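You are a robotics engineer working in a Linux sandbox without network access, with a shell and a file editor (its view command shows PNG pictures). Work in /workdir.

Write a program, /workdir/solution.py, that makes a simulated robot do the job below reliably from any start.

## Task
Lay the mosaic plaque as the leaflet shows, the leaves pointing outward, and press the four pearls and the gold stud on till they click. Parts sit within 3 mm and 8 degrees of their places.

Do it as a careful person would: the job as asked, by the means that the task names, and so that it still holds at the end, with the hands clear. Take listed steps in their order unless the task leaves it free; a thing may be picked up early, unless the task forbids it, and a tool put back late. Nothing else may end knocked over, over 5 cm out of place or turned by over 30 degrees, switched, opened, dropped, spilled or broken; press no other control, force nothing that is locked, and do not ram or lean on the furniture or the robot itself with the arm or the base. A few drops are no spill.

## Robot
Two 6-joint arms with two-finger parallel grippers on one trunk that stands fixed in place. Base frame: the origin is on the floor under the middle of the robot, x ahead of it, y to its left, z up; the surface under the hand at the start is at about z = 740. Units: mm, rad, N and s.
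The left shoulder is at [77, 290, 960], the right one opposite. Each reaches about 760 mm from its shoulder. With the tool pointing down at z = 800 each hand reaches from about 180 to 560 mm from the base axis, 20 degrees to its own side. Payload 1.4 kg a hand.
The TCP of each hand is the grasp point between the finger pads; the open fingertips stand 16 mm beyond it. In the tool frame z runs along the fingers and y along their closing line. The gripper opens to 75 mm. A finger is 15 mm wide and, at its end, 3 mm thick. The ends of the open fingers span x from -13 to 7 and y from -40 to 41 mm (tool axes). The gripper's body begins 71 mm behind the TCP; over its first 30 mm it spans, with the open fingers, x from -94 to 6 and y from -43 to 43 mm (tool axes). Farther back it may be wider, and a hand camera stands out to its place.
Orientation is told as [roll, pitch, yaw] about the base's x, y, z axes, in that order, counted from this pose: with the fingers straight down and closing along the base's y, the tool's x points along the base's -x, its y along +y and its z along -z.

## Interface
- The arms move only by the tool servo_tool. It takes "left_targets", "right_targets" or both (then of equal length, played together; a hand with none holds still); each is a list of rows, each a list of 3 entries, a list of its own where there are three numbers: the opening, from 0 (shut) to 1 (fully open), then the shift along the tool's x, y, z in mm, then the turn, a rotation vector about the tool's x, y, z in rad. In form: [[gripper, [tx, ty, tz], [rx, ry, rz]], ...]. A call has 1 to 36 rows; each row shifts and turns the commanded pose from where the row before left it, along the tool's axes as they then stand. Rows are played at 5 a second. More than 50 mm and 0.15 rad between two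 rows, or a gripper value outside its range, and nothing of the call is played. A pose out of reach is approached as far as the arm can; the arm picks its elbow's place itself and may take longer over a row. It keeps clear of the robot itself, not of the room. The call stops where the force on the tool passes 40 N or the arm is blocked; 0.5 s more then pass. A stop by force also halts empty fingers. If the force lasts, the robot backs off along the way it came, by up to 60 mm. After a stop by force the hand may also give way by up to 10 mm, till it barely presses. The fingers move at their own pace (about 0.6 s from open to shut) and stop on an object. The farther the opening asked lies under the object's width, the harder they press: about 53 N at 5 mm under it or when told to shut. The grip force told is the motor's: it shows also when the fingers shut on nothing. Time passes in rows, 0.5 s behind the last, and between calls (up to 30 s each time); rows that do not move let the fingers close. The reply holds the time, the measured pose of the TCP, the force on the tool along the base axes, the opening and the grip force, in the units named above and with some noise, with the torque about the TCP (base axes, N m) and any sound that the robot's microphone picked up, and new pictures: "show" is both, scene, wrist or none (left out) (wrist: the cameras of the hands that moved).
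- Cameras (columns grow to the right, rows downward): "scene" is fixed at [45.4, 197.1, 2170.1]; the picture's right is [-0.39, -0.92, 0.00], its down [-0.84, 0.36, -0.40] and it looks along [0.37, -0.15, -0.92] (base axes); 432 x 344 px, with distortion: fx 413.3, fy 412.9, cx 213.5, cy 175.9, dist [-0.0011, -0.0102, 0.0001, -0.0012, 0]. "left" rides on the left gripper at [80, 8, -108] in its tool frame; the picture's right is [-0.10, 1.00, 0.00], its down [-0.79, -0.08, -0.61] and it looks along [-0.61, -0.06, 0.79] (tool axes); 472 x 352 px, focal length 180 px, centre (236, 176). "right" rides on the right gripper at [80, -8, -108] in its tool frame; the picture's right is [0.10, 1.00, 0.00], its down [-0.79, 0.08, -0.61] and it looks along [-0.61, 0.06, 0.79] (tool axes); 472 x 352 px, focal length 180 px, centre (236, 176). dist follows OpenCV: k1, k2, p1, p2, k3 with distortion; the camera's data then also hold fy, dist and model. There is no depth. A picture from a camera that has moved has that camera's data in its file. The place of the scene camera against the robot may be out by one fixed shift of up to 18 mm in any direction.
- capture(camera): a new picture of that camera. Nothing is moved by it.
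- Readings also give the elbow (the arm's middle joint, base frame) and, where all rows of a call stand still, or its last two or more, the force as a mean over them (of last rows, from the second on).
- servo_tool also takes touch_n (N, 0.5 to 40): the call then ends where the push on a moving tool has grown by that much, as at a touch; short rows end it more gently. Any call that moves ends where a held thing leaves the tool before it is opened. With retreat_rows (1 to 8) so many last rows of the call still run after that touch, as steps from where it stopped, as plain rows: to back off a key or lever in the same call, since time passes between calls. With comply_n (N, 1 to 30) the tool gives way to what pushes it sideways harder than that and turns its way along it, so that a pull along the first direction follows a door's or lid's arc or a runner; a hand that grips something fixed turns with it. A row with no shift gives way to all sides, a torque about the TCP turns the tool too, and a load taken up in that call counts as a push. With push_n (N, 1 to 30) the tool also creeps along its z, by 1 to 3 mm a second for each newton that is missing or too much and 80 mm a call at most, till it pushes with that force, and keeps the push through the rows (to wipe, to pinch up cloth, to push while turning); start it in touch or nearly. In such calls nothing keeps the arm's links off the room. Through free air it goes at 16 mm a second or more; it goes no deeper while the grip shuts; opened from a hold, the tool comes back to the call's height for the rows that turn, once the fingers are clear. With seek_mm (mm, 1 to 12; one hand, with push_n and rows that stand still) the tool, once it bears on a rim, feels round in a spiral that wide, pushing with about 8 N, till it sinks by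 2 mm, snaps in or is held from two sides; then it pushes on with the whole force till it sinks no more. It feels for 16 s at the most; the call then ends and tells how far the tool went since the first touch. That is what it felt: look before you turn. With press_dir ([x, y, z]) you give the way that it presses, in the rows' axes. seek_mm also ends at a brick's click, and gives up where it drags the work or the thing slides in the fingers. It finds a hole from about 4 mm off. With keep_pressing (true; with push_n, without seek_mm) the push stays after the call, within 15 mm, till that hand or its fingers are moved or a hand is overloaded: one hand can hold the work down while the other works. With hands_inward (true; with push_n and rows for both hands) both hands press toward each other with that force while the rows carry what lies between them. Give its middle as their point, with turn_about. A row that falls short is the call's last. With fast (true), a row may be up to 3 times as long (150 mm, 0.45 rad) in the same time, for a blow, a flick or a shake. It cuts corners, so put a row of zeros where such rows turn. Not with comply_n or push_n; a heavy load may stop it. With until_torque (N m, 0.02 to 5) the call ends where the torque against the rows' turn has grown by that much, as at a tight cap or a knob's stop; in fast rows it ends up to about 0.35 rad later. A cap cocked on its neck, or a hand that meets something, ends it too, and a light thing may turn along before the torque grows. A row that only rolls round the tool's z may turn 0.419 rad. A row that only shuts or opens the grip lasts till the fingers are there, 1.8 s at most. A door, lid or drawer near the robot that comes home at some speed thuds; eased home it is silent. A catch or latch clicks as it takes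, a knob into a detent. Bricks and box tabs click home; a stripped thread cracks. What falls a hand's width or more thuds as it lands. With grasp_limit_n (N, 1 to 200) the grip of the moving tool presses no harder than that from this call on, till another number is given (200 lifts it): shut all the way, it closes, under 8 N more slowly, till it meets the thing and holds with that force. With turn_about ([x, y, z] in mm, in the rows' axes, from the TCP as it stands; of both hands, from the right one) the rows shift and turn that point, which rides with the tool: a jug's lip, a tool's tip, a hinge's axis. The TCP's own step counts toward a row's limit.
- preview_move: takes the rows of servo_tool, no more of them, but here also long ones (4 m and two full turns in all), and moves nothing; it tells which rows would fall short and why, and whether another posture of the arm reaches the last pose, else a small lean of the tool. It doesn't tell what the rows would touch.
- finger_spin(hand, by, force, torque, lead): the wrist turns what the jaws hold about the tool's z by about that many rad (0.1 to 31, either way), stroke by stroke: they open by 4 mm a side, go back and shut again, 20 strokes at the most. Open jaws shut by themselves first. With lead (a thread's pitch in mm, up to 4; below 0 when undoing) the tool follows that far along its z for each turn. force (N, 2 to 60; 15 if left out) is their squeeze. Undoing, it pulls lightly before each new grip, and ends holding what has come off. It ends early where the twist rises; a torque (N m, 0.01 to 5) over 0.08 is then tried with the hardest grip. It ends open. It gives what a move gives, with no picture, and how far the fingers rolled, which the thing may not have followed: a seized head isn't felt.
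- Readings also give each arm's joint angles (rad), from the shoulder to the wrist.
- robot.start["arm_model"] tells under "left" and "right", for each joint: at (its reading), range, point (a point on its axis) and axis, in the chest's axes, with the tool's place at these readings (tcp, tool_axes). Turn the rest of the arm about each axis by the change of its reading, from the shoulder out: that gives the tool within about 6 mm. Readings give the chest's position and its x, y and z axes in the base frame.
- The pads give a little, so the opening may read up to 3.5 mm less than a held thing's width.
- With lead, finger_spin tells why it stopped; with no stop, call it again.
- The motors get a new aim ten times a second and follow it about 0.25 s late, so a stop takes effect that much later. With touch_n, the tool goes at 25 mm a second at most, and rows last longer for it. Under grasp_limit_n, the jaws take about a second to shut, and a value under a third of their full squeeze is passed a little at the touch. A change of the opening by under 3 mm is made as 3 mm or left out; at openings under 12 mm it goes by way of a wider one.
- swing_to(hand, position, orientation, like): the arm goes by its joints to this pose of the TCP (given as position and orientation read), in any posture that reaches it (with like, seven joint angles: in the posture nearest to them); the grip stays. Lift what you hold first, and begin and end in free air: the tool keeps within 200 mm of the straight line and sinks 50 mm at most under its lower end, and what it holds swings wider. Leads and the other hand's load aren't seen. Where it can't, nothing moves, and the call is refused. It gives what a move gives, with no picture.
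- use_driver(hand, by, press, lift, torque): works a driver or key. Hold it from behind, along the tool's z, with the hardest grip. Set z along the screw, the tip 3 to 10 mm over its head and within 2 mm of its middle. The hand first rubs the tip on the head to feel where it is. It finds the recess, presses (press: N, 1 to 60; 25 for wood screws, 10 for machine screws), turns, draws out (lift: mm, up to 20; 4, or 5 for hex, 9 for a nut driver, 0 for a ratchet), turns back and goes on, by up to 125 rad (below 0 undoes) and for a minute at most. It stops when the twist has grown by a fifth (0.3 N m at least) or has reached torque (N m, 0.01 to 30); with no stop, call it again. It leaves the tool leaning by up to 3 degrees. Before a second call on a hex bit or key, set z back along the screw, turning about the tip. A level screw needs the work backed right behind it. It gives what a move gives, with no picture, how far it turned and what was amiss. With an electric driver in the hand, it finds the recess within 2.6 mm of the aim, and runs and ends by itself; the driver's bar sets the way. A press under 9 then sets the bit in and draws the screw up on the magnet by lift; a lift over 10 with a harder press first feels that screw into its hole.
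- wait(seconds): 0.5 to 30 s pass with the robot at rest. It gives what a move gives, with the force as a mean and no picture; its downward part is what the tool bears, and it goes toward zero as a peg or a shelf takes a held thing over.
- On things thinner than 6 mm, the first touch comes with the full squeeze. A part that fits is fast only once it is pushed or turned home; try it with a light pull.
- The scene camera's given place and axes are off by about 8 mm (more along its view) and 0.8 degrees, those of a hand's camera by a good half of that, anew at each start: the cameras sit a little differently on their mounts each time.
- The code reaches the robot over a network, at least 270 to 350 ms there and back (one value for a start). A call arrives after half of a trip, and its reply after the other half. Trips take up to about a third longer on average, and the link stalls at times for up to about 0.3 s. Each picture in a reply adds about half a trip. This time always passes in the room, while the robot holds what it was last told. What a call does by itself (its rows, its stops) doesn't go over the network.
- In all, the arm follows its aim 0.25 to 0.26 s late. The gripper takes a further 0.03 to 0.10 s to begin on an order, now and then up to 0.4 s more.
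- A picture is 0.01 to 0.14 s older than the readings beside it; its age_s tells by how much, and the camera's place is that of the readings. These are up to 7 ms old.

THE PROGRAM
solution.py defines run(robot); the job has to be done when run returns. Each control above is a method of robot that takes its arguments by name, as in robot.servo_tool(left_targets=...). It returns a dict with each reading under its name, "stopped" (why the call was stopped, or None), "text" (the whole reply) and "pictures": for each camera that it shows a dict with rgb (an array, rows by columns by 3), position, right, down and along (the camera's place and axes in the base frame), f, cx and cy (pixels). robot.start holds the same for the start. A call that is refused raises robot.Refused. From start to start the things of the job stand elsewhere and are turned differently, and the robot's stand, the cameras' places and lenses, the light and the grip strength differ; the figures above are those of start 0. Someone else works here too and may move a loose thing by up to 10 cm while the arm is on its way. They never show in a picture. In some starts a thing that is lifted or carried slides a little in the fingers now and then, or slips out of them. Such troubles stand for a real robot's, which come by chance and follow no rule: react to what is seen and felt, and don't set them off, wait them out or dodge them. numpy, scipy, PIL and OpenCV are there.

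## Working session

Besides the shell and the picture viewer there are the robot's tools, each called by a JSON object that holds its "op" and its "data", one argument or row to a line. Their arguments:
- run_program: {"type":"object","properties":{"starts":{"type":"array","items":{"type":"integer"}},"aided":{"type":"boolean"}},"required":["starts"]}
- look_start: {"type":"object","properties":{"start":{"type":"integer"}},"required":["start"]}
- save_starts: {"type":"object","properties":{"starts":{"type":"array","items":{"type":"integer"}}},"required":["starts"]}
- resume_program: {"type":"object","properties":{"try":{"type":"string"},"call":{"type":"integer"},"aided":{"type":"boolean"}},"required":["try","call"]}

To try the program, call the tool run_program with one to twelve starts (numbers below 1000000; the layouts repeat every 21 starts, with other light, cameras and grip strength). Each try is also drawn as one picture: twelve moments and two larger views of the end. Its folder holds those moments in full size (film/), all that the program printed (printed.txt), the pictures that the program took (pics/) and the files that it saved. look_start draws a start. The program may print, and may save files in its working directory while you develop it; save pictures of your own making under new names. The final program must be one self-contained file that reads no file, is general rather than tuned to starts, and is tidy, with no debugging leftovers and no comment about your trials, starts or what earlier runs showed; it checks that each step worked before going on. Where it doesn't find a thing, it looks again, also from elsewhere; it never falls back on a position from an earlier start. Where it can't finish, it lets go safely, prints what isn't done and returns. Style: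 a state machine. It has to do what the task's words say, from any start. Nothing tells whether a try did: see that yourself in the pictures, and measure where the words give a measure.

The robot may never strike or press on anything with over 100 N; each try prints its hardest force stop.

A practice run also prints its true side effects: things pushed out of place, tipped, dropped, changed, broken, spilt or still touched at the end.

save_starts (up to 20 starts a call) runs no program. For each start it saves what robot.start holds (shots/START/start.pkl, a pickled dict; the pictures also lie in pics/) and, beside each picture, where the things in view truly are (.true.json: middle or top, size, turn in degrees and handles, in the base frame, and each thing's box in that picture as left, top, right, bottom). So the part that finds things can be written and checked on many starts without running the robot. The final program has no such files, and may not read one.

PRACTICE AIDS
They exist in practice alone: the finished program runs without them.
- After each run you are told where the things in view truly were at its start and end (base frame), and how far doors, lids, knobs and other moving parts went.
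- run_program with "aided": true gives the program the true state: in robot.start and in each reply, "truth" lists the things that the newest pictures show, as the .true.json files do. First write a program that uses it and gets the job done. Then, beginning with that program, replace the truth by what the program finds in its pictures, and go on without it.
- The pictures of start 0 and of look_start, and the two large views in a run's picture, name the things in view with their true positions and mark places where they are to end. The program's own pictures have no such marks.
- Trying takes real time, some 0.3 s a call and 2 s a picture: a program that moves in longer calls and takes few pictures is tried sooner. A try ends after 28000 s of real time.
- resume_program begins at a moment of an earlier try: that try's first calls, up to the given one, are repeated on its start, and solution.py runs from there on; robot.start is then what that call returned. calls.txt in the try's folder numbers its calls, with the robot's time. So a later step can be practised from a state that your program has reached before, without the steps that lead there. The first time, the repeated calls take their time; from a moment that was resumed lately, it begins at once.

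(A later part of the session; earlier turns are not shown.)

View /workdir/v/a.png

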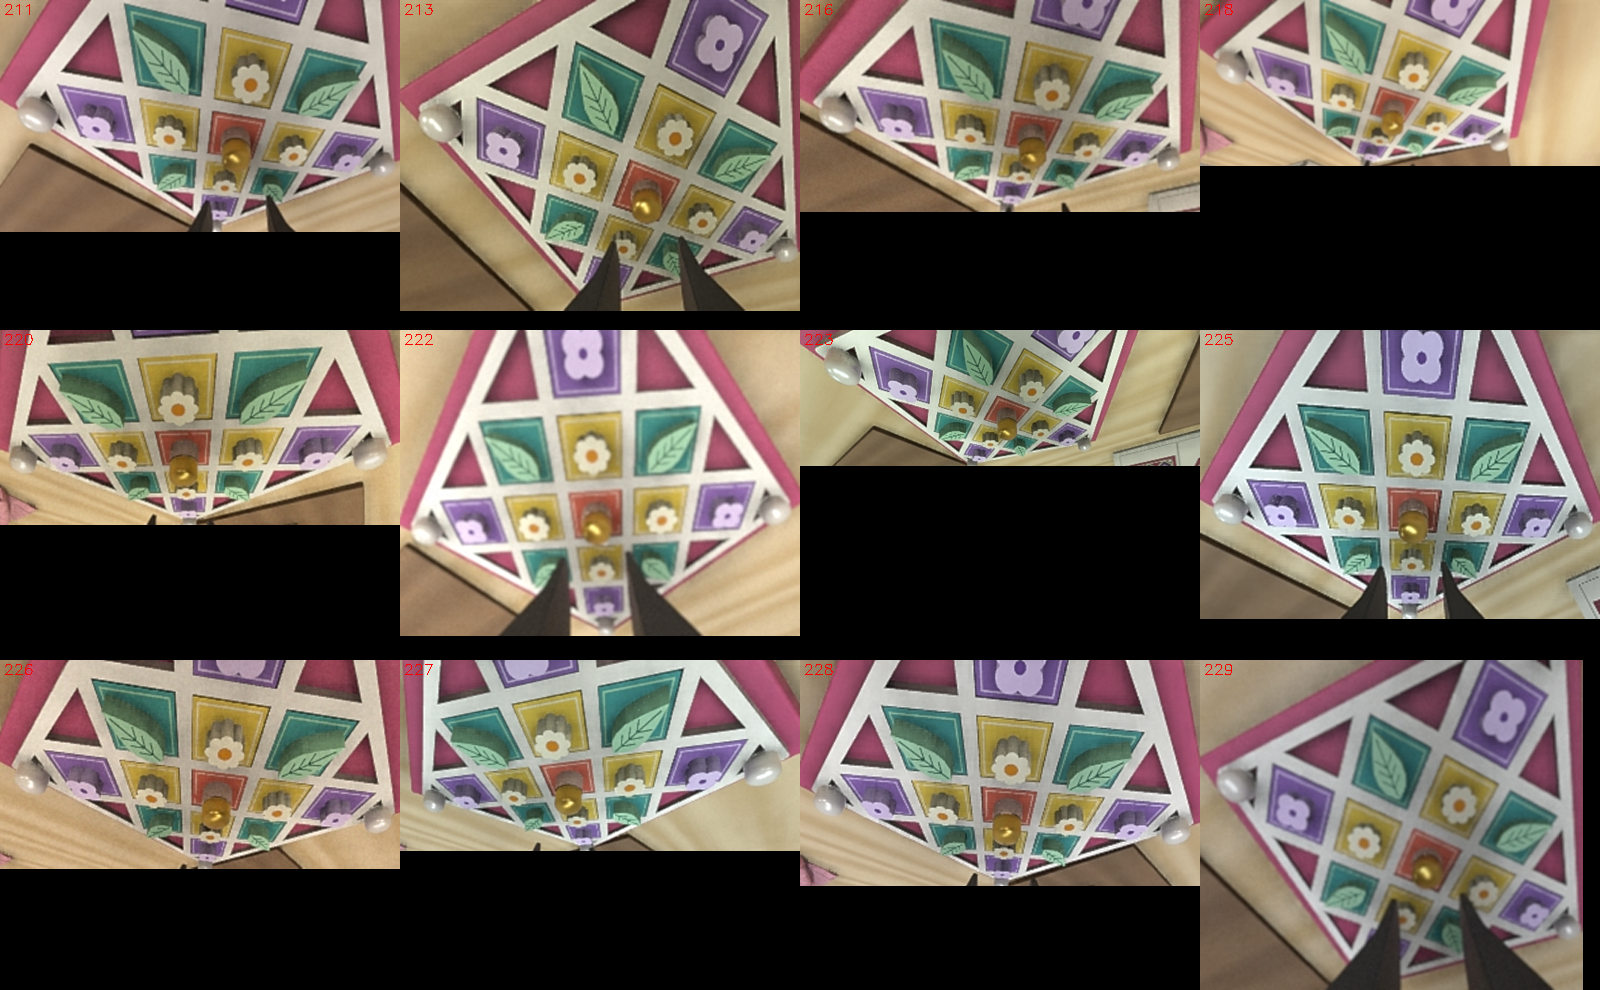

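```bash
cd /workdir && cat build.sh && ./build.sh && wc -l solution.py && python3 -m py_compile solution.py && grep -n -i -E "open\(|pickle|imwrite|save|hook|debug|truth|trial|start [0-9]|TODO|XXX" solution.py | head -30; grep -n "print(" solution.py | head -30
```

```text
#!/bin/sh
# usage: build.sh [extra files]
cat src/a_math.py src/b_shape.py src/b2_parts.py src/c_fit.py src/d_kin.py src/e_world.py src/f_arm.py src/g_*.py $(ls src/[h-z]_*.py 2>/dev/null) "$@" > solution.py
python3 -m py_compile solution.py
2297 solution.py
1822:            print(f"{state.__name__}: {trouble}")
2291:            print(trouble)
2293:        print("Not laid: " + ", ".join(missing) if missing else "The plaque is laid.")
```

```bash
cd /workdir && sed -n 1,80p solution.py; ls runs | tail -5; df -h . | tail -1
```

```text
"""Lays the mosaic plaque: lattice, pearls, pegged tile, daisies, leaves, clovers and the gold stud.

The parts are found by fitting their shapes to the hand cameras' pictures. One filter follows their poses together
with the errors of both arms. Each part is picked, lowered into its seat with a light hand (pearls and stud are then
pressed till they click), and checked. The state machine is the class Job, at the end of the file.
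"""

import copy

import cv2
import numpy as np
from scipy.spatial.transform import Rotation

cv2.setNumThreads(1)


# ---------------------------------------------------------------------------
# Poses: 4 x 4 matrices, in mm and rad
# ---------------------------------------------------------------------------

UP = np.array([0.0, 0.0, 1.0])
DOWN_AXES = np.diag([-1.0, 1.0, -1.0])
HEADINGS = np.arange(32) * np.pi / 16


def rotation(vector):
    return cv2.Rodrigues(np.asarray(vector, float))[0]


def rotation_vector(matrix):
    return Rotation.from_matrix(matrix[:3, :3]).as_rotvec()


def pose(position=(0, 0, 0), axes=np.eye(3)):
    result = np.eye(4)
    result[:3, :3], result[:3, 3] = axes, position
    return result


def flat_pose(x, y, z, yaw=0.0):
    return pose((x, y, z), rotation(UP * yaw))


def step_pose(step):
    """The pose of a small step: three shifts, then a rotation vector."""
    return pose(step[:3], rotation(step[3:6]))


def pose_step(transform):
    return np.r_[transform[:3, 3], rotation_vector(transform)]


def inverse(transform):
    return pose(-transform[:3, :3].T @ transform[:3, 3], transform[:3, :3].T)


def apply(transform, points):
    return np.asarray(points, float) @ transform[:3, :3].T + transform[:3, 3]


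def apply_each(transforms, points):
    return points @ np.swapaxes(transforms[..., :3, :3], -1, -2) + transforms[..., None, :3, 3]


def yaw_of(transform):
    return np.arctan2(transform[1, 0], transform[0, 0])


def tilt_of(transform):
    return np.arccos(np.clip(transform[2, 2], -1, 1))


def wrap(angle, period=2 * np.pi):
    return (angle + period / 2) % period - period / 2


def unit(vector):
    return vector / (np.linalg.norm(vector, axis=-1, keepdims=True) + 1e-12)


030_start225
030_start226
030_start227
030_start228
030_start229
/dev/vda        252G   16G   66G  19% /
```

{"op": "run_program", "data": {
  "starts": [20,315,317,319,320,322,324,326,329,331,333,334]
}}

```text
start 20: the program ran to its end; ended at 1206 s after 234 calls; force stops 0; side effects: none; picture: runs/031_start20/film.png
truly, at the start (base frame, mm): plaque base middle [378.0, 171.0, 755.0], turned -172.0 degrees; mosaic lattice middle [549.0, 446.0, 762.0], turned -88.0 degrees; daisy tile middle [477.0, -67.0, 756.0], turned 7.0 degrees; daisy tile middle [411.0, -133.0, 756.0], turned 0.0 degrees; daisy tile middle [548.0, -156.0, 756.0], turned -130.0 degrees; daisy tile middle [543.0, -1.0, 756.0], turned -7.0 degrees; leaf tile middle [316.0, -23.0, 748.0], turned -146.0 degrees; leaf tile middle [477.0, -199.0, 756.0], turned -92.0 degrees; leaf tile middle [656.0, -200.0, 753.0], turned -116.0 degrees; leaf tile middle [609.0, -67.0, 756.0], turned -95.0 degrees; clover tile middle [411.0, -67.0, 756.0], turned -84.0 degrees; clover tile middle [411.0, -199.0, 756.0], turned -179.0 degrees; clover tile middle [477.0, -1.0, 756.0], turned -84.0 degrees; clover tile middle [543.0, -67.0, 756.0], turned 180.0 degrees; pegged tile middle [477.0, -133.0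, 760.0], turned -91.0 degrees; corner pearl middle [426.0, 520.0, 755.0], turned 85.0 degrees
truly, at the end (base frame, mm): plaque base middle [378.0, 171.0, 755.0], turned -172.0 degrees; mosaic lattice middle [378.0, 171.0, 760.0], turned -172.0 degrees; daisy tile middle [403.0, 205.0, 766.0], turned 8.0 degrees; daisy tile middle [344.0, 196.0, 766.0], turned -82.0 degrees; daisy tile middle [353.0, 138.0, 766.0], turned -82.0 degrees; daisy tile middle [412.0, 146.0, 766.0], turned 8.0 degrees; leaf tile middle [437.0, 180.0, 766.0], turned -82.0 degrees; leaf tile middle [319.0, 163.0, 766.0], turned 98.0 degrees; leaf tile middle [387.0, 113.0, 766.0], turned -172.0 degrees; leaf tile middle [369.0, 230.0, 766.0], turned 8.0 degrees; clover tile middle [428.0, 239.0, 766.0], turned -82.0 degrees; clover tile middle [328.0, 104.0, 766.0], turned -172.0 degrees; clover tile middle [446.0, 121.0, 766.0], turned -82.0 degrees; clover tile middle [310.0, 221.0, 766.0], turned -172.0 degrees; pegged tile middle [378.0, 172.0, 770.0], turned -82.0 degrees; corner pearl middle [447.0, 264.0, 771.0], turned 58.0 degrees
The plaque is laid.

start 315: the program ran to its end; ended at 2001 s after 398 calls; force stops 0; side effects: none; picture: runs/031_start315/film.png
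truly, at the start (base frame, mm): plaque base middle [494.0, 46.0, 755.0], turned -89.0 degrees; mosaic lattice middle [595.0, 290.0, 762.0], turned -90.0 degrees; daisy tile middle [419.0, -119.0, 754.0], turned 130.0 degrees; daisy tile middle [461.0, -283.0, 756.0], turned 0.0 degrees; daisy tile middle [704.0, -292.0, 753.0], turned 47.0 degrees; daisy tile middle [593.0, -151.0, 756.0], turned -7.0 degrees; leaf tile middle [286.0, -273.0, 748.0], turned 44.0 degrees; leaf tile middle [527.0, -349.0, 756.0], turned -92.0 degrees; leaf tile middle [593.0, -283.0, 756.0], turned -85.0 degrees; leaf tile middle [659.0, -217.0, 756.0], turned -95.0 degrees; clover tile middle [461.0, -217.0, 756.0], turned -84.0 degrees; clover tile middle [403.0, -364.0, 748.0], turned -62.0 degrees; clover tile middle [693.0, -106.0, 753.0], turned 46.0 degrees; clover tile middle [664.0, -390.0, 755.0], turned 114.0 degrees; pegged tile middle [527.0, -283.0, 760.0], turned -91.0 degrees; corner pearl middle [478.0, 376.0, 755.0], turned 25.0 degrees
truly, at the end (base frame, mm): plaque base middle [494.0, 46.0, 755.0], turned -89.0 degrees; mosaic lattice middle [494.0, 46.0, 760.0], turned -179.0 degrees; daisy tile middle [464.0, 75.0, 766.0], turned 91.0 degrees; daisy tile middle [465.0, 16.0, 766.0], turned 1.0 degrees; daisy tile middle [523.0, 76.0, 766.0], turned -179.0 degrees; daisy tile middle [524.0, 17.0, 766.0], turned 1.0 degrees; leaf tile middle [495.0, -13.0, 766.0], turned -179.0 degrees; leaf tile middle [493.0, 105.0, 766.0], turned 1.0 degrees; leaf tile middle [553.0, 47.0, 766.0], turned -89.0 degrees; leaf tile middle [435.0, 45.0, 766.0], turned 91.0 degrees; clover tile middle [435.0, -14.0, 766.0], turned -89.0 degrees; clover tile middle [554.0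, -12.0, 766.0], turned 1.0 degrees; clover tile middle [553.0, 106.0, 766.0], turned 91.0 degrees; clover tile middle [433.0, 104.0, 766.0], turned -89.0 degrees; pegged tile middle [494.0, 46.0, 770.0], turned -89.0 degrees; corner pearl middle [411.0, 127.0, 771.0], turned -4.0 degrees
grasp: the fingers do not get down beside the pearl
grasp: the pearl has gone out of sight
approach: the daisy is not where it was
approach: the daisy is not where it was
approach: the daisy is not where it was
grasp: the leaf has gone out of sight
grasp: the clover has gone out of sight
grasp: the clover has gone out of sight
The plaque is laid.

start 317: the program ran to its end; ended at 1107 s after 219 calls; force stops 0; side effects: none; picture: runs/031_start317/film.png
truly, at the start (base frame, mm): plaque base middle [407.0, 136.0, 755.0], turned 102.0 degrees; mosaic lattice middle [545.0, 390.0, 762.0], turned -90.0 degrees; daisy tile middle [477.0, -117.0, 756.0], turned 7.0 degrees; daisy tile middle [411.0, -183.0, 756.0], turned 0.0 degrees; daisy tile middle [596.0, -265.0, 756.0], turned -4.0 degrees; daisy tile middle [543.0, -51.0, 756.0], turned -7.0 degrees; leaf tile middle [368.0, -43.0, 754.0], turned -149.0 degrees; leaf tile middle [493.0, -257.0, 756.0], turned -83.0 degrees; leaf tile middle [543.0, -183.0, 756.0], turned -85.0 degrees; leaf tile middle [624.0, -109.0, 756.0], turned -164.0 degrees; clover tile middle [275.0, -126.0, 748.0], turned -139.0 degrees; clover tile middle [411.0, -249.0, 756.0], turned -179.0 degrees; clover tile middle [477.0, -51.0, 756.0], turned -84.0 degrees; clover tile middle [543.0, -117.0, 756.0], turned 180.0 degrees; pegged tile middle [629.0, -187.0, 760.0], turned 104.0 degrees; corner pearl middle [428.0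, 454.0, 755.0], turned -165.0 degrees
truly, at the end (base frame, mm): plaque base middle [407.0, 136.0, 755.0], turned 102.0 degrees; mosaic lattice middle [407.0, 136.0, 760.0], turned -168.0 degrees; daisy tile middle [442.0, 113.0, 766.0], turned 12.0 degrees; daisy tile middle [384.0, 100.0, 766.0], turned 12.0 degrees; daisy tile middle [372.0, 159.0, 766.0], turned 12.0 degrees; daisy tile middle [430.0, 171.0, 766.0], turned 12.0 degrees; leaf tile middle [419.0, 77.0, 766.0], turned -168.0 degrees; leaf tile middle [465.0, 148.0, 766.0], turned -78.0 degrees; leaf tile middle [395.0, 194.0, 766.0], turned 12.0 degrees; leaf tile middle [349.0, 123.0, 766.0], turned 102.0 degrees; clover tile middle [336.0, 182.0, 766.0], turned -78.0 degrees; clover tile middle [477.0, 90.0, 766.0], turned -168.0 degrees; clover tile middle [453.0, 206.0, 766.0], turned -78.0 degrees; clover tile middle [361.0, 65.0, 766.0], turned -168.0 degrees; pegged tile middle [407.0, 136.0, 770.0], turned 102.0 degrees; corner pearl middle [343.0, 38.0, 771.0], turned 119.0 degrees
The plaque is laid.

start 319: the program ran to its end; ended at 1232 s after 248 calls; force stops 0; side effects: none; picture: runs/031_start319/film.png
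truly, at the start (base frame, mm): plaque base middle [502.0, 73.0, 755.0], turned -90.0 degrees; mosaic lattice middle [597.0, 346.0, 762.0], turned -88.0 degrees; daisy tile middle [527.0, -167.0, 756.0], turned 7.0 degrees; daisy tile middle [461.0, -233.0, 756.0], turned 0.0 degrees; daisy tile middle [680.0, -311.0, 756.0], turned -16.0 degrees; daisy tile middle [598.0, -73.0, 756.0], turned -97.0 degrees; leaf tile middle [284.0, -197.0, 748.0], turned 149.0 degrees; leaf tile middle [576.0, -324.0, 756.0], turned 116.0 degrees; leaf tile middle [593.0, -233.0, 756.0], turned -85.0 degrees; leaf tile middle [659.0, -167.0, 756.0], turned -95.0 degrees; clover tile middle [427.0, -143.0, 756.0], turned -30.0 degrees; clover tile middle [461.0, -299.0, 756.0], turned -179.0 degrees; clover tile middle [684.0, -77.0, 756.0], turned -50.0 degrees; clover tile middle [593.0, -167.0, 756.0], turned 180.0 degrees; pegged tile middle [527.0, -233.0, 760.0], turned -91.0 degrees; corner pearl middle [457.0, 418.0, 755.0], turned -178.0 degrees
truly, at the end (base frame, mm): plaque base middle [502.0, 73.0, 755.0], turned -90.0 degrees; mosaic lattice middle [502.0, 74.0, 760.0], turned -180.0 degrees; daisy tile middle [472.0, 43.0, 766.0], turned 0.0 degrees; daisy tile middle [472.0, 103.0, 766.0], turned 0.0 degrees; daisy tile middle [532.0, 103.0, 766.0], turned 0.0 degrees; daisy tile middle [532.0, 44.0, 766.0], turned -90.0 degrees; leaf tile middle [561.0, 73.0, 766.0], turned -90.0 degrees; leaf tile middle [442.0, 73.0, 766.0], turned 90.0 degrees; leaf tile middle [502.0, 133.0, 766.0], turned 0.0 degrees; leaf tile middle [502.0, 14.0, 766.0], turned -180.0 degrees; clover tile middle [442.0, 14.0, 766.0], turned 0.0 degrees; clover tile middle [442.0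, 133.0, 766.0], turned -90.0 degrees; clover tile middle [561.0, 134.0, 766.0], turned 0.0 degrees; clover tile middle [561.0, 14.0, 766.0], turned -180.0 degrees; pegged tile middle [501.0, 74.0, 770.0], turned -90.0 degrees; corner pearl middle [584.0, 155.0, 771.0], turned 153.0 degrees
grasp: the leaf has gone out of sight
The plaque is laid.

start 320: the program ran to its end; ended at 1251 s after 252 calls; force stops 0; side effects: none; picture: runs/031_start320/film.png
truly, at the start (base frame, mm): plaque base middle [415.0, -10.0, 755.0], turned -179.0 degrees; mosaic lattice middle [545.0, 240.0, 762.0], turned -90.0 degrees; daisy tile middle [477.0, -267.0, 756.0], turned 7.0 degrees; daisy tile middle [411.0, -333.0, 756.0], turned 0.0 degrees; daisy tile middle [525.0, -411.0, 756.0], turned 46.0 degrees; daisy tile middle [624.0, -432.0, 756.0], turned -93.0 degrees; leaf tile middle [259.0, -191.0, 748.0], turned 117.0 degrees; leaf tile middle [655.0, -346.0, 753.0], turned -109.0 degrees; leaf tile middle [543.0, -333.0, 756.0], turned -85.0 degrees; leaf tile middle [627.0, -261.0, 756.0], turned -84.0 degrees; clover tile middle [411.0, -267.0, 756.0], turned -84.0 degrees; clover tile middle [395.0, -423.0, 756.0], turned 135.0 degrees; clover tile middle [477.0, -201.0, 756.0], turned -84.0 degrees; clover tile middle [543.0, -267.0, 756.0], turned 180.0 degrees; pegged tile middle [338.0, -314.0, 752.0], turned -179.0 degrees; corner pearl middle [408.0, 318.0, 755.0], turned 180.0 degrees
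truly, at the end (base frame, mm): plaque base middle [415.0, -10.0, 755.0], turned -179.0 degrees; mosaic lattice middle [415.0, -9.0, 760.0], turned -89.0 degrees; daisy tile middle [385.0, 19.0, 766.0], turned 91.0 degrees; daisy tile middle [446.0, -39.0, 766.0], turned 1.0 degrees; daisy tile middle [444.0, 21.0, 766.0], turned 91.0 degrees; daisy tile middle [386.0, -40.0, 766.0], turned 1.0 degrees; leaf tile middle [356.0, -11.0, 766.0], turned 91.0 degrees; leaf tile middle [416.0, -69.0, 766.0], turned -179.0 degrees; leaf tile middle [475.0, -8.0, 766.0], turned -89.0 degrees; leaf tile middle [414.0, 50.0, 766.0], turned 1.0 degrees; clover tile middle [354.0, 49.0, 766.0], turned -89.0 degrees; clover tile middle [476.0, -68.0, 766.0], turned -179.0 degrees; clover tile middle [473.0, 51.0, 766.0], turned -89.0 degrees; clover tile middle [357.0, -70.0, 766.0], turned -179.0 degrees; pegged tile middle [415.0, -9.0, 770.0], turned -179.0 degrees; corner pearl middle [335.0, -93.0, 771.0], turned 108.0 degrees
approach: the pegged is not where it was
grasp: the daisy has gone out of sight
The plaque is laid.

start 322: the program ran to its end; ended at 1180 s after 240 calls; force stops 0; side effects: none; picture: runs/031_start322/film.png
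truly, at the start (base frame, mm): plaque base middle [394.0, 47.0, 755.0], turned -3.0 degrees; mosaic lattice middle [597.0, 287.0, 762.0], turned -89.0 degrees; daisy tile middle [527.0, -217.0, 756.0], turned 7.0 degrees; daisy tile middle [386.0, -312.0, 748.0], turned 112.0 degrees; daisy tile middle [593.0, -349.0, 756.0], turned 8.0 degrees; daisy tile middle [625.0, -143.0, 756.0], turned 87.0 degrees; leaf tile middle [317.0, -124.0, 748.0], turned 51.0 degrees; leaf tile middle [681.0, -295.0, 756.0], turned -105.0 degrees; leaf tile middle [593.0, -283.0, 756.0], turned -85.0 degrees; leaf tile middle [692.0, -216.0, 756.0], turned -71.0 degrees; clover tile middle [344.0, -237.0, 748.0], turned 170.0 degrees; clover tile middle [501.0, -358.0, 756.0], turned -122.0 degrees; clover tile middle [527.0, -151.0, 756.0], turned -84.0 degrees; clover tile middle [593.0, -217.0, 756.0], turned 180.0 degrees; pegged tile middle [527.0, -283.0, 760.0], turned -91.0 degrees; corner pearl middle [473.0, 375.0, 755.0], turned -106.0 degrees
truly, at the end (base frame, mm): plaque base middle [394.0, 47.0, 755.0], turned -3.0 degrees; mosaic lattice middle [394.0, 47.0, 760.0], turned -93.0 degrees; daisy tile middle [422.0, 16.0, 766.0], turned -3.0 degrees; daisy tile middle [365.0, 78.0, 766.0], turned 177.0 degrees; daisy tile middle [425.0, 75.0, 766.0], turned 87.0 degrees; daisy tile middle [363.0, 19.0, 766.0], turned 87.0 degrees; leaf tile middle [334.0, 50.0, 766.0], turned 87.0 degrees; leaf tile middle [453.0, 44.0, 766.0], turned -93.0 degrees; leaf tile middle [396.0, 106.0, 766.0], turned -2.0 degrees; leaf tile middle [391.0, -12.0, 766.0], turned 177.0 degrees; clover tile middle [331.0, -10.0, 766.0], turned 177.0 degrees; clover tile middle [337.0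, 109.0, 766.0], turned -93.0 degrees; clover tile middle [450.0, -15.0, 766.0], turned -93.0 degrees; clover tile middle [456.0, 104.0, 766.0], turned 177.0 degrees; pegged tile middle [393.0, 47.0, 770.0], turned -3.0 degrees; corner pearl middle [308.0, -31.0, 771.0], turned 59.0 degrees
The plaque is laid.

start 324: the program ran to its end; ended at 1259 s after 253 calls; force stops 0; side effects: none; picture: runs/031_start324/film.png
truly, at the start (base frame, mm): plaque base middle [440.0, 33.0, 755.0], turned 178.0 degrees; mosaic lattice middle [587.0, 287.0, 762.0], turned -91.0 degrees; daisy tile middle [536.0, -218.0, 756.0], turned 8.0 degrees; daisy tile middle [472.0, -286.0, 756.0], turned 2.0 degrees; daisy tile middle [595.0, -370.0, 756.0], turned 174.0 degrees; daisy tile middle [607.0, -128.0, 756.0], turned 74.0 degrees; leaf tile middle [352.0, -150.0, 748.0], turned -48.0 degrees; leaf tile middle [677.0, -313.0, 756.0], turned 35.0 degrees; leaf tile middle [386.0, -273.0, 748.0], turned 133.0 degrees; leaf tile middle [668.0, -215.0, 756.0], turned -94.0 degrees; clover tile middle [470.0, -220.0, 756.0], turned -83.0 degrees; clover tile middle [513.0, -363.0, 756.0], turned 52.0 degrees; clover tile middle [535.0, -152.0, 756.0], turned -82.0 degrees; clover tile middle [602.0, -217.0, 756.0], turned -179.0 degrees; pegged tile middle [396.0, -356.0, 752.0], turned -176.0 degrees; corner pearl middle [451.0, 366.0, 755.0], turned 179.0 degrees
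truly, at the end (base frame, mm): plaque base middle [440.0, 33.0, 755.0], turned 178.0 degrees; mosaic lattice middle [440.0, 33.0, 760.0], turned -92.0 degrees; daisy tile middle [469.0, 2.0, 766.0], turned -2.0 degrees; daisy tile middle [409.0, 4.0, 766.0], turned -2.0 degrees; daisy tile middle [412.0, 64.0, 766.0], turned -92.0 degrees; daisy tile middle [471.0, 61.0, 766.0], turned 88.0 degrees; leaf tile middle [438.0, -27.0, 766.0], turned 178.0 degrees; leaf tile middle [442.0, 92.0, 766.0], turned -2.0 degrees; leaf tile middle [381.0, 35.0, 766.0], turned 88.0 degrees; leaf tile middle [499.0, 31.0, 766.0], turned -92.0 degrees; clover tile middle [383.0, 95.0, 766.0], turned -92.0 degrees; clover tile middle [497.0, -29.0, 766.0], turned 88.0 degrees; clover tile middle [379.0, -24.0, 766.0], turned -92.0 degrees; clover tile middle [502.0, 90.0, 766.0], turned 178.0 degrees; pegged tile middle [439.0, 33.0, 770.0], turned -92.0 degrees; corner pearl middle [355.0, -46.0, 771.0], turned 111.0 degrees
press: the stud did not click on
insert: the stud does not go in
The plaque is laid.

start 326: the program ran to its end; ended at 1237 s after 249 calls; force stops 0; side effects: none; picture: runs/031_start326/film.png
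truly, at the start (base frame, mm): plaque base middle [457.0, 35.0, 755.0], turned 102.0 degrees; mosaic lattice middle [595.0, 290.0, 762.0], turned -90.0 degrees; daisy tile middle [527.0, -217.0, 756.0], turned 7.0 degrees; daisy tile middle [461.0, -283.0, 756.0], turned 0.0 degrees; daisy tile middle [641.0, -372.0, 756.0], turned -49.0 degrees; daisy tile middle [593.0, -151.0, 756.0], turned -7.0 degrees; leaf tile middle [456.0, -200.0, 756.0], turned -94.0 degrees; leaf tile middle [549.0, -351.0, 756.0], turned 95.0 degrees; leaf tile middle [593.0, -283.0, 756.0], turned -85.0 degrees; leaf tile middle [668.0, -208.0, 756.0], turned 38.0 degrees; clover tile middle [333.0, -140.0, 748.0], turned -26.0 degrees; clover tile middle [448.0, -361.0, 756.0], turned 176.0 degrees; clover tile middle [527.0, -151.0, 756.0], turned -84.0 degrees; clover tile middle [593.0, -217.0, 756.0], turned 180.0 degrees; pegged tile middle [527.0, -283.0, 760.0], turned -91.0 degrees; corner pearl middle [458.0, 368.0, 755.0], turned 180.0 degrees
truly, at the end (base frame, mm): plaque base middle [457.0, 35.0, 755.0], turned 102.0 degrees; mosaic lattice middle [456.0, 35.0, 760.0], turned -78.0 degrees; daisy tile middle [434.0, 0.0, 766.0], turned 12.0 degrees; daisy tile middle [492.0, 12.0, 766.0], turned 12.0 degrees; daisy tile middle [480.0, 70.0, 766.0], turned 12.0 degrees; daisy tile middle [421.0, 58.0, 766.0], turned 12.0 degrees; leaf tile middle [444.0, 93.0, 766.0], turned 12.0 degrees; leaf tile middle [469.0, -23.0, 766.0], turned -168.0 degrees; leaf tile middle [515.0, 47.0, 766.0], turned -78.0 degrees; leaf tile middle [398.0, 23.0, 766.0], turned 102.0 degrees; clover tile middle [502.0, 105.0, 766.0], turned 102.0 degrees; clover tile middle [386.0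, 81.0, 766.0], turned -78.0 degrees; clover tile middle [411.0, -36.0, 766.0], turned -78.0 degrees; clover tile middle [526.0, -11.0, 766.0], turned -168.0 degrees; pegged tile middle [456.0, 35.0, 770.0], turned -78.0 degrees; corner pearl middle [393.0, -62.0, 771.0], turned 118.0 degrees
grasp: the grasp missed the pearl
grasp: the pearl has gone out of sight
The plaque is laid.

start 329: the program ran to its end; ended at 1065 s after 214 calls; force stops 0; side effects: none; picture: runs/031_start329/film.png
truly, at the start (base frame, mm): plaque base middle [501.0, 28.0, 755.0], turned -8.0 degrees; mosaic lattice middle [595.0, 290.0, 762.0], turned -90.0 degrees; daisy tile middle [527.0, -217.0, 756.0], turned 7.0 degrees; daisy tile middle [386.0, -290.0, 748.0], turned -106.0 degrees; daisy tile middle [591.0, -321.0, 756.0], turned -3.0 degrees; daisy tile middle [593.0, -151.0, 756.0], turned -7.0 degrees; leaf tile middle [461.0, -151.0, 756.0], turned -178.0 degrees; leaf tile middle [527.0, -349.0, 756.0], turned -92.0 degrees; leaf tile middle [688.0, -370.0, 756.0], turned 12.0 degrees; leaf tile middle [659.0, -217.0, 756.0], turned -95.0 degrees; clover tile middle [332.0, -172.0, 748.0], turned 87.0 degrees; clover tile middle [413.0, -360.0, 753.0], turned 174.0 degrees; clover tile middle [527.0, -151.0, 756.0], turned -84.0 degrees; clover tile middle [593.0, -217.0, 756.0], turned 180.0 degrees; pegged tile middle [527.0, -283.0, 760.0], turned -91.0 degrees; corner pearl middle [458.0, 368.0, 755.0], turned 180.0 degrees
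truly, at the end (base frame, mm): plaque base middle [501.0, 28.0, 755.0], turned -8.0 degrees; mosaic lattice middle [501.0, 28.0, 760.0], turned -99.0 degrees; daisy tile middle [468.0, 3.0, 766.0], turned -8.0 degrees; daisy tile middle [535.0, 53.0, 766.0], turned -98.0 degrees; daisy tile middle [526.0, -6.0, 766.0], turned -8.0 degrees; daisy tile middle [476.0, 62.0, 766.0], turned -8.0 degrees; leaf tile middle [493.0, -31.0, 766.0], turned 172.0 degrees; leaf tile middle [560.0, 19.0, 766.0], turned -98.0 degrees; leaf tile middle [443.0, 37.0, 766.0], turned 82.0 degrees; leaf tile middle [510.0, 87.0, 766.0], turned -8.0 degrees; clover tile middle [569.0, 78.0, 766.0], turned 82.0 degrees; clover tile middle [451.0, 95.0, 766.0], turned 172.0 degrees; clover tile middle [434.0, -22.0, 766.0], turned -98.0 degrees; clover tile middle [551.0, -39.0, 766.0], turned 172.0 degrees; pegged tile middle [501.0, 28.0, 770.0], turned -99.0 degrees; corner pearl middle [432.0, 121.0, 771.0], turned 145.0 degrees
The plaque is laid.

start 331: the program ran to its end; ended at 1221 s after 248 calls; force stops 0; side effects: none; picture: runs/031_start331/film.png
truly, at the start (base frame, mm): plaque base middle [409.0, 102.0, 755.0], turned 180.0 degrees; mosaic lattice middle [595.0, 340.0, 762.0], turned -90.0 degrees; daisy tile middle [527.0, -167.0, 756.0], turned 7.0 degrees; daisy tile middle [701.0, -233.0, 754.0], turned -83.0 degrees; daisy tile middle [451.0, -309.0, 756.0], turned -7.0 degrees; daisy tile middle [675.0, -342.0, 754.0], turned 141.0 degrees; leaf tile middle [327.0, -80.0, 748.0], turned 112.0 degrees; leaf tile middle [527.0, -299.0, 756.0], turned -92.0 degrees; leaf tile middle [626.0, -248.0, 756.0], turned 168.0 degrees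; leaf tile middle [659.0, -167.0, 756.0], turned -95.0 degrees; clover tile middle [461.0, -167.0, 756.0], turned -84.0 degrees; clover tile middle [391.0, -217.0, 748.0], turned 92.0 degrees; clover tile middle [566.0, -98.0, 756.0], turned -98.0 degrees; clover tile middle [593.0, -167.0, 756.0], turned 180.0 degrees; pegged tile middle [527.0, -233.0, 760.0], turned -91.0 degrees; corner pearl middle [458.0, 418.0, 755.0], turned 180.0 degrees
truly, at the end (base frame, mm): plaque base middle [409.0, 102.0, 755.0], turned 180.0 degrees; mosaic lattice middle [410.0, 102.0, 760.0], turned 180.0 degrees; daisy tile middle [439.0, 72.0, 766.0], turned 0.0 degrees; daisy tile middle [439.0, 131.0, 766.0], turned 90.0 degrees; daisy tile middle [379.0, 72.0, 766.0], turned 0.0 degrees; daisy tile middle [380.0, 132.0, 766.0], turned 180.0 degrees; leaf tile middle [409.0, 43.0, 766.0], turned 180.0 degrees; leaf tile middle [469.0, 102.0, 766.0], turned -90.0 degrees; leaf tile middle [350.0, 102.0, 766.0], turned 90.0 degrees; leaf tile middle [409.0, 161.0, 766.0], turned 0.0 degrees; clover tile middle [468.0, 42.0, 766.0], turned -90.0 degrees; clover tile middle [469.0, 162.0, 766.0], turned 90.0 degrees; clover tile middle [350.0, 162.0, 766.0], turned -90.0 degrees; clover tile middle [350.0, 43.0, 766.0], turned 180.0 degrees; pegged tile middle [410.0, 103.0, 770.0], turned -90.0 degrees; corner pearl middle [327.0, 20.0, 771.0], turned 119.0 degrees
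The plaque is laid.

start 333: the program ran to its end; ended at 1056 s after 211 calls; force stops 0; side effects: none; picture: runs/031_start333/film.png
truly, at the start (base frame, mm): plaque base middle [461.0, 48.0, 755.0], turned -3.0 degrees; mosaic lattice middle [590.0, 287.0, 762.0], turned -89.0 degrees; daisy tile middle [527.0, -217.0, 756.0], turned 7.0 degrees; daisy tile middle [444.0, -245.0, 756.0], turned -163.0 degrees; daisy tile middle [607.0, -374.0, 756.0], turned 15.0 degrees; daisy tile middle [603.0, -126.0, 756.0], turned 124.0 degrees; leaf tile middle [461.0, -151.0, 756.0], turned -178.0 degrees; leaf tile middle [527.0, -349.0, 756.0], turned -92.0 degrees; leaf tile middle [705.0, -288.0, 753.0], turned 154.0 degrees; leaf tile middle [659.0, -217.0, 756.0], turned -95.0 degrees; clover tile middle [355.0, -129.0, 748.0], turned -34.0 degrees; clover tile middle [391.0, -369.0, 748.0], turned -170.0 degrees; clover tile middle [527.0, -151.0, 756.0], turned -84.0 degrees; clover tile middle [593.0, -217.0, 756.0], turned 180.0 degrees; pegged tile middle [527.0, -283.0, 760.0], turned -91.0 degrees; corner pearl middle [468.0, 373.0, 755.0], turned 49.0 degrees
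truly, at the end (base frame, mm): plaque base middle [461.0, 48.0, 755.0], turned -3.0 degrees; mosaic lattice middle [461.0, 47.0, 760.0], turned -93.0 degrees; daisy tile middle [489.0, 16.0, 766.0], turned -3.0 degrees; daisy tile middle [430.0, 19.0, 766.0], turned -93.0 degrees; daisy tile middle [433.0, 79.0, 766.0], turned 87.0 degrees; daisy tile middle [492.0, 76.0, 766.0], turned 177.0 degrees; leaf tile middle [458.0, -12.0, 766.0], turned 177.0 degrees; leaf tile middle [520.0, 45.0, 766.0], turned -93.0 degrees; leaf tile middle [402.0, 50.0, 766.0], turned 87.0 degrees; leaf tile middle [464.0, 107.0, 766.0], turned -3.0 degrees; clover tile middle [523.0, 104.0, 766.0], turned -3.0 degrees; clover tile middle [399.0, -9.0, 766.0], turned -93.0 degrees; clover tile middle [518.0, -15.0, 766.0], turned -93.0 degrees; clover tile middle [405.0, 109.0, 766.0], turned 177.0 degrees; pegged tile middle [461.0, 47.0, 770.0], turned -93.0 degrees; corner pearl middle [539.0, -38.0, 771.0], turned 4.0 degrees
insert: the clover seems to have slipped
The plaque is laid.

start 334: the program ran to its end; ended at 1416 s after 288 calls; force stops 0; side effects: none; picture: runs/031_start334/film.png
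truly, at the start (base frame, mm): plaque base middle [466.0, 135.0, 755.0], turned 173.0 degrees; mosaic lattice middle [549.0, 382.0, 762.0], turned -91.0 degrees; daisy tile middle [477.0, -117.0, 756.0], turned 7.0 degrees; daisy tile middle [343.0, -185.0, 748.0], turned -22.0 degrees; daisy tile middle [543.0, -249.0, 756.0], turned 8.0 degrees; daisy tile middle [541.0, -37.0, 756.0], turned 86.0 degrees; leaf tile middle [411.0, -51.0, 756.0], turned -178.0 degrees; leaf tile middle [477.0, -249.0, 756.0], turned -92.0 degrees; leaf tile middle [543.0, -183.0, 756.0], turned -85.0 degrees; leaf tile middle [609.0, -117.0, 756.0], turned -95.0 degrees; clover tile middle [252.0, -52.0, 748.0], turned -166.0 degrees; clover tile middle [342.0, -266.0, 748.0], turned 167.0 degrees; clover tile middle [477.0, -51.0, 756.0], turned -84.0 degrees; clover tile middle [543.0, -117.0, 756.0], turned 180.0 degrees; pegged tile middle [649.0, -265.0, 759.0], turned -165.0 degrees; corner pearl middle [413.0, 461.0, 755.0], turned 179.0 degrees
truly, at the end (base frame, mm): plaque base middle [466.0, 135.0, 755.0], turned 173.0 degrees; mosaic lattice middle [465.0, 136.0, 760.0], turned 173.0 degrees; daisy tile middle [492.0, 102.0, 766.0], turned -7.0 degrees; daisy tile middle [440.0, 168.0, 766.0], turned -7.0 degrees; daisy tile middle [433.0, 109.0, 766.0], turned 83.0 degrees; daisy tile middle [499.0, 161.0, 766.0], turned 83.0 degrees; leaf tile middle [525.0, 128.0, 766.0], turned -97.0 degrees; leaf tile middle [473.0, 194.0, 766.0], turned -7.0 degrees; leaf tile middle [407.0, 142.0, 766.0], turned 83.0 degrees; leaf tile middle [459.0, 76.0, 766.0], turned 173.0 degrees; clover tile middle [413.0, 202.0, 766.0], turned 173.0 degrees; clover tile middle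 [517.0, 69.0, 766.0], turned 173.0 degrees; clover tile middle [531.0, 187.0, 766.0], turned -97.0 degrees; clover tile middle [399.0, 83.0, 766.0], turned 173.0 degrees; pegged tile middle [465.0, 136.0, 770.0], turned -97.0 degrees; corner pearl middle [538.0, 44.0, 771.0], turned 134.0 degrees
The plaque is laid.
```

```bash
cd /workdir && ls runs/031_start324 && ls runs/031_start324/film && ls runs/031_start324/pics | tail -6 && head -5 runs/031_start324/calls.txt && tail -12 runs/031_start324/calls.txt && cat dev/ends.py dev/mont.py
```

```text
calls.txt
film
film.png
pics
printed.txt
solution.py
00_0s.png
01_42s.png
02_84s.png
03_138s.png
04_207s.png
05_305s.png
06_383s.png
07_549s.png
08_768s.png
09_954s.png
10_1118s.png
11_1259s.png
301_left.json
301_left.png
302_left.json
302_left.png
307_left.json
307_left.png
1 2.3 s servo_tool
2 7.0 s servo_tool
3 12.5 s servo_tool
4 19.9 s servo_tool
5 25.2 s servo_tool
242 1209.5 s servo_tool
243 1217.8 s servo_tool
244 1219.4 s servo_tool
245 1223.3 s servo_tool
246 1226.2 s servo_tool
247 1232.4 s servo_tool
248 1235.8 s servo_tool
249 1244.2 s servo_tool
250 1247.0 s servo_tool
251 1249.8 s servo_tool
252 1252.7 s servo_tool
253 1258.3 s servo_tool
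# usage: ends.py batch -> v/a.png: last wrist picture of each run, cropped on the plaque
from show import *
import glob
ims=[];lab=[]
for d in sorted(glob.glob(f'/workdir/runs/{sys.argv[1]}_*'),key=lambda s:int(s.split('start')[-1])):
    L=pickle.load(open(d+'/log.pkl','rb')); e=L['views'][-1]; v=view_of(L,e)
    P=[P for k,P,_ in e['parts'] if k=='base'][0]
    u=v.project(apply(P,np.c_[square(190),np.full(4,10)])); lo=np.maximum(u.min(0),0).astype(int); hi=np.minimum(u.max(0),(472,250)).astype(int)
    im=v.reply['pictures'][e['side']]['rgb'][lo[1]:hi[1],lo[0]:hi[0],::-1]
    z=min(400/im.shape[1],330/im.shape[0]); ims.append(cv2.resize(np.ascontiguousarray(im),None,fx=z,fy=z,interpolation=cv2.INTER_CUBIC)); lab.append(d.split('start')[-1])
mont(ims,4,'v/a.png',1,lab)
import cv2,numpy as np,sys
import os; os.chdir('/workdir')
def mont(ims,cols,out,scale=1,labels=None):
    ims=[cv2.resize(i,None,fx=scale,fy=scale,interpolation=cv2.INTER_CUBIC) if scale!=1 else i.copy() for i in ims]
    h=max(i.shape[0] for i in ims); w=max(i.shape[1] for i in ims)
    rows=(len(ims)+cols-1)//cols
    M=np.zeros((rows*h,cols*w,3),np.uint8)
    for k,i in enumerate(ims):
        if labels: cv2.putText(i,str(labels[k]),(3,14),0,0.5,(0,0,255),1)
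        M[k//cols*h:k//cols*h+i.shape[0],k%cols*w:k%cols*w+i.shape[1]]=i
    cv2.imwrite(out,M)
```

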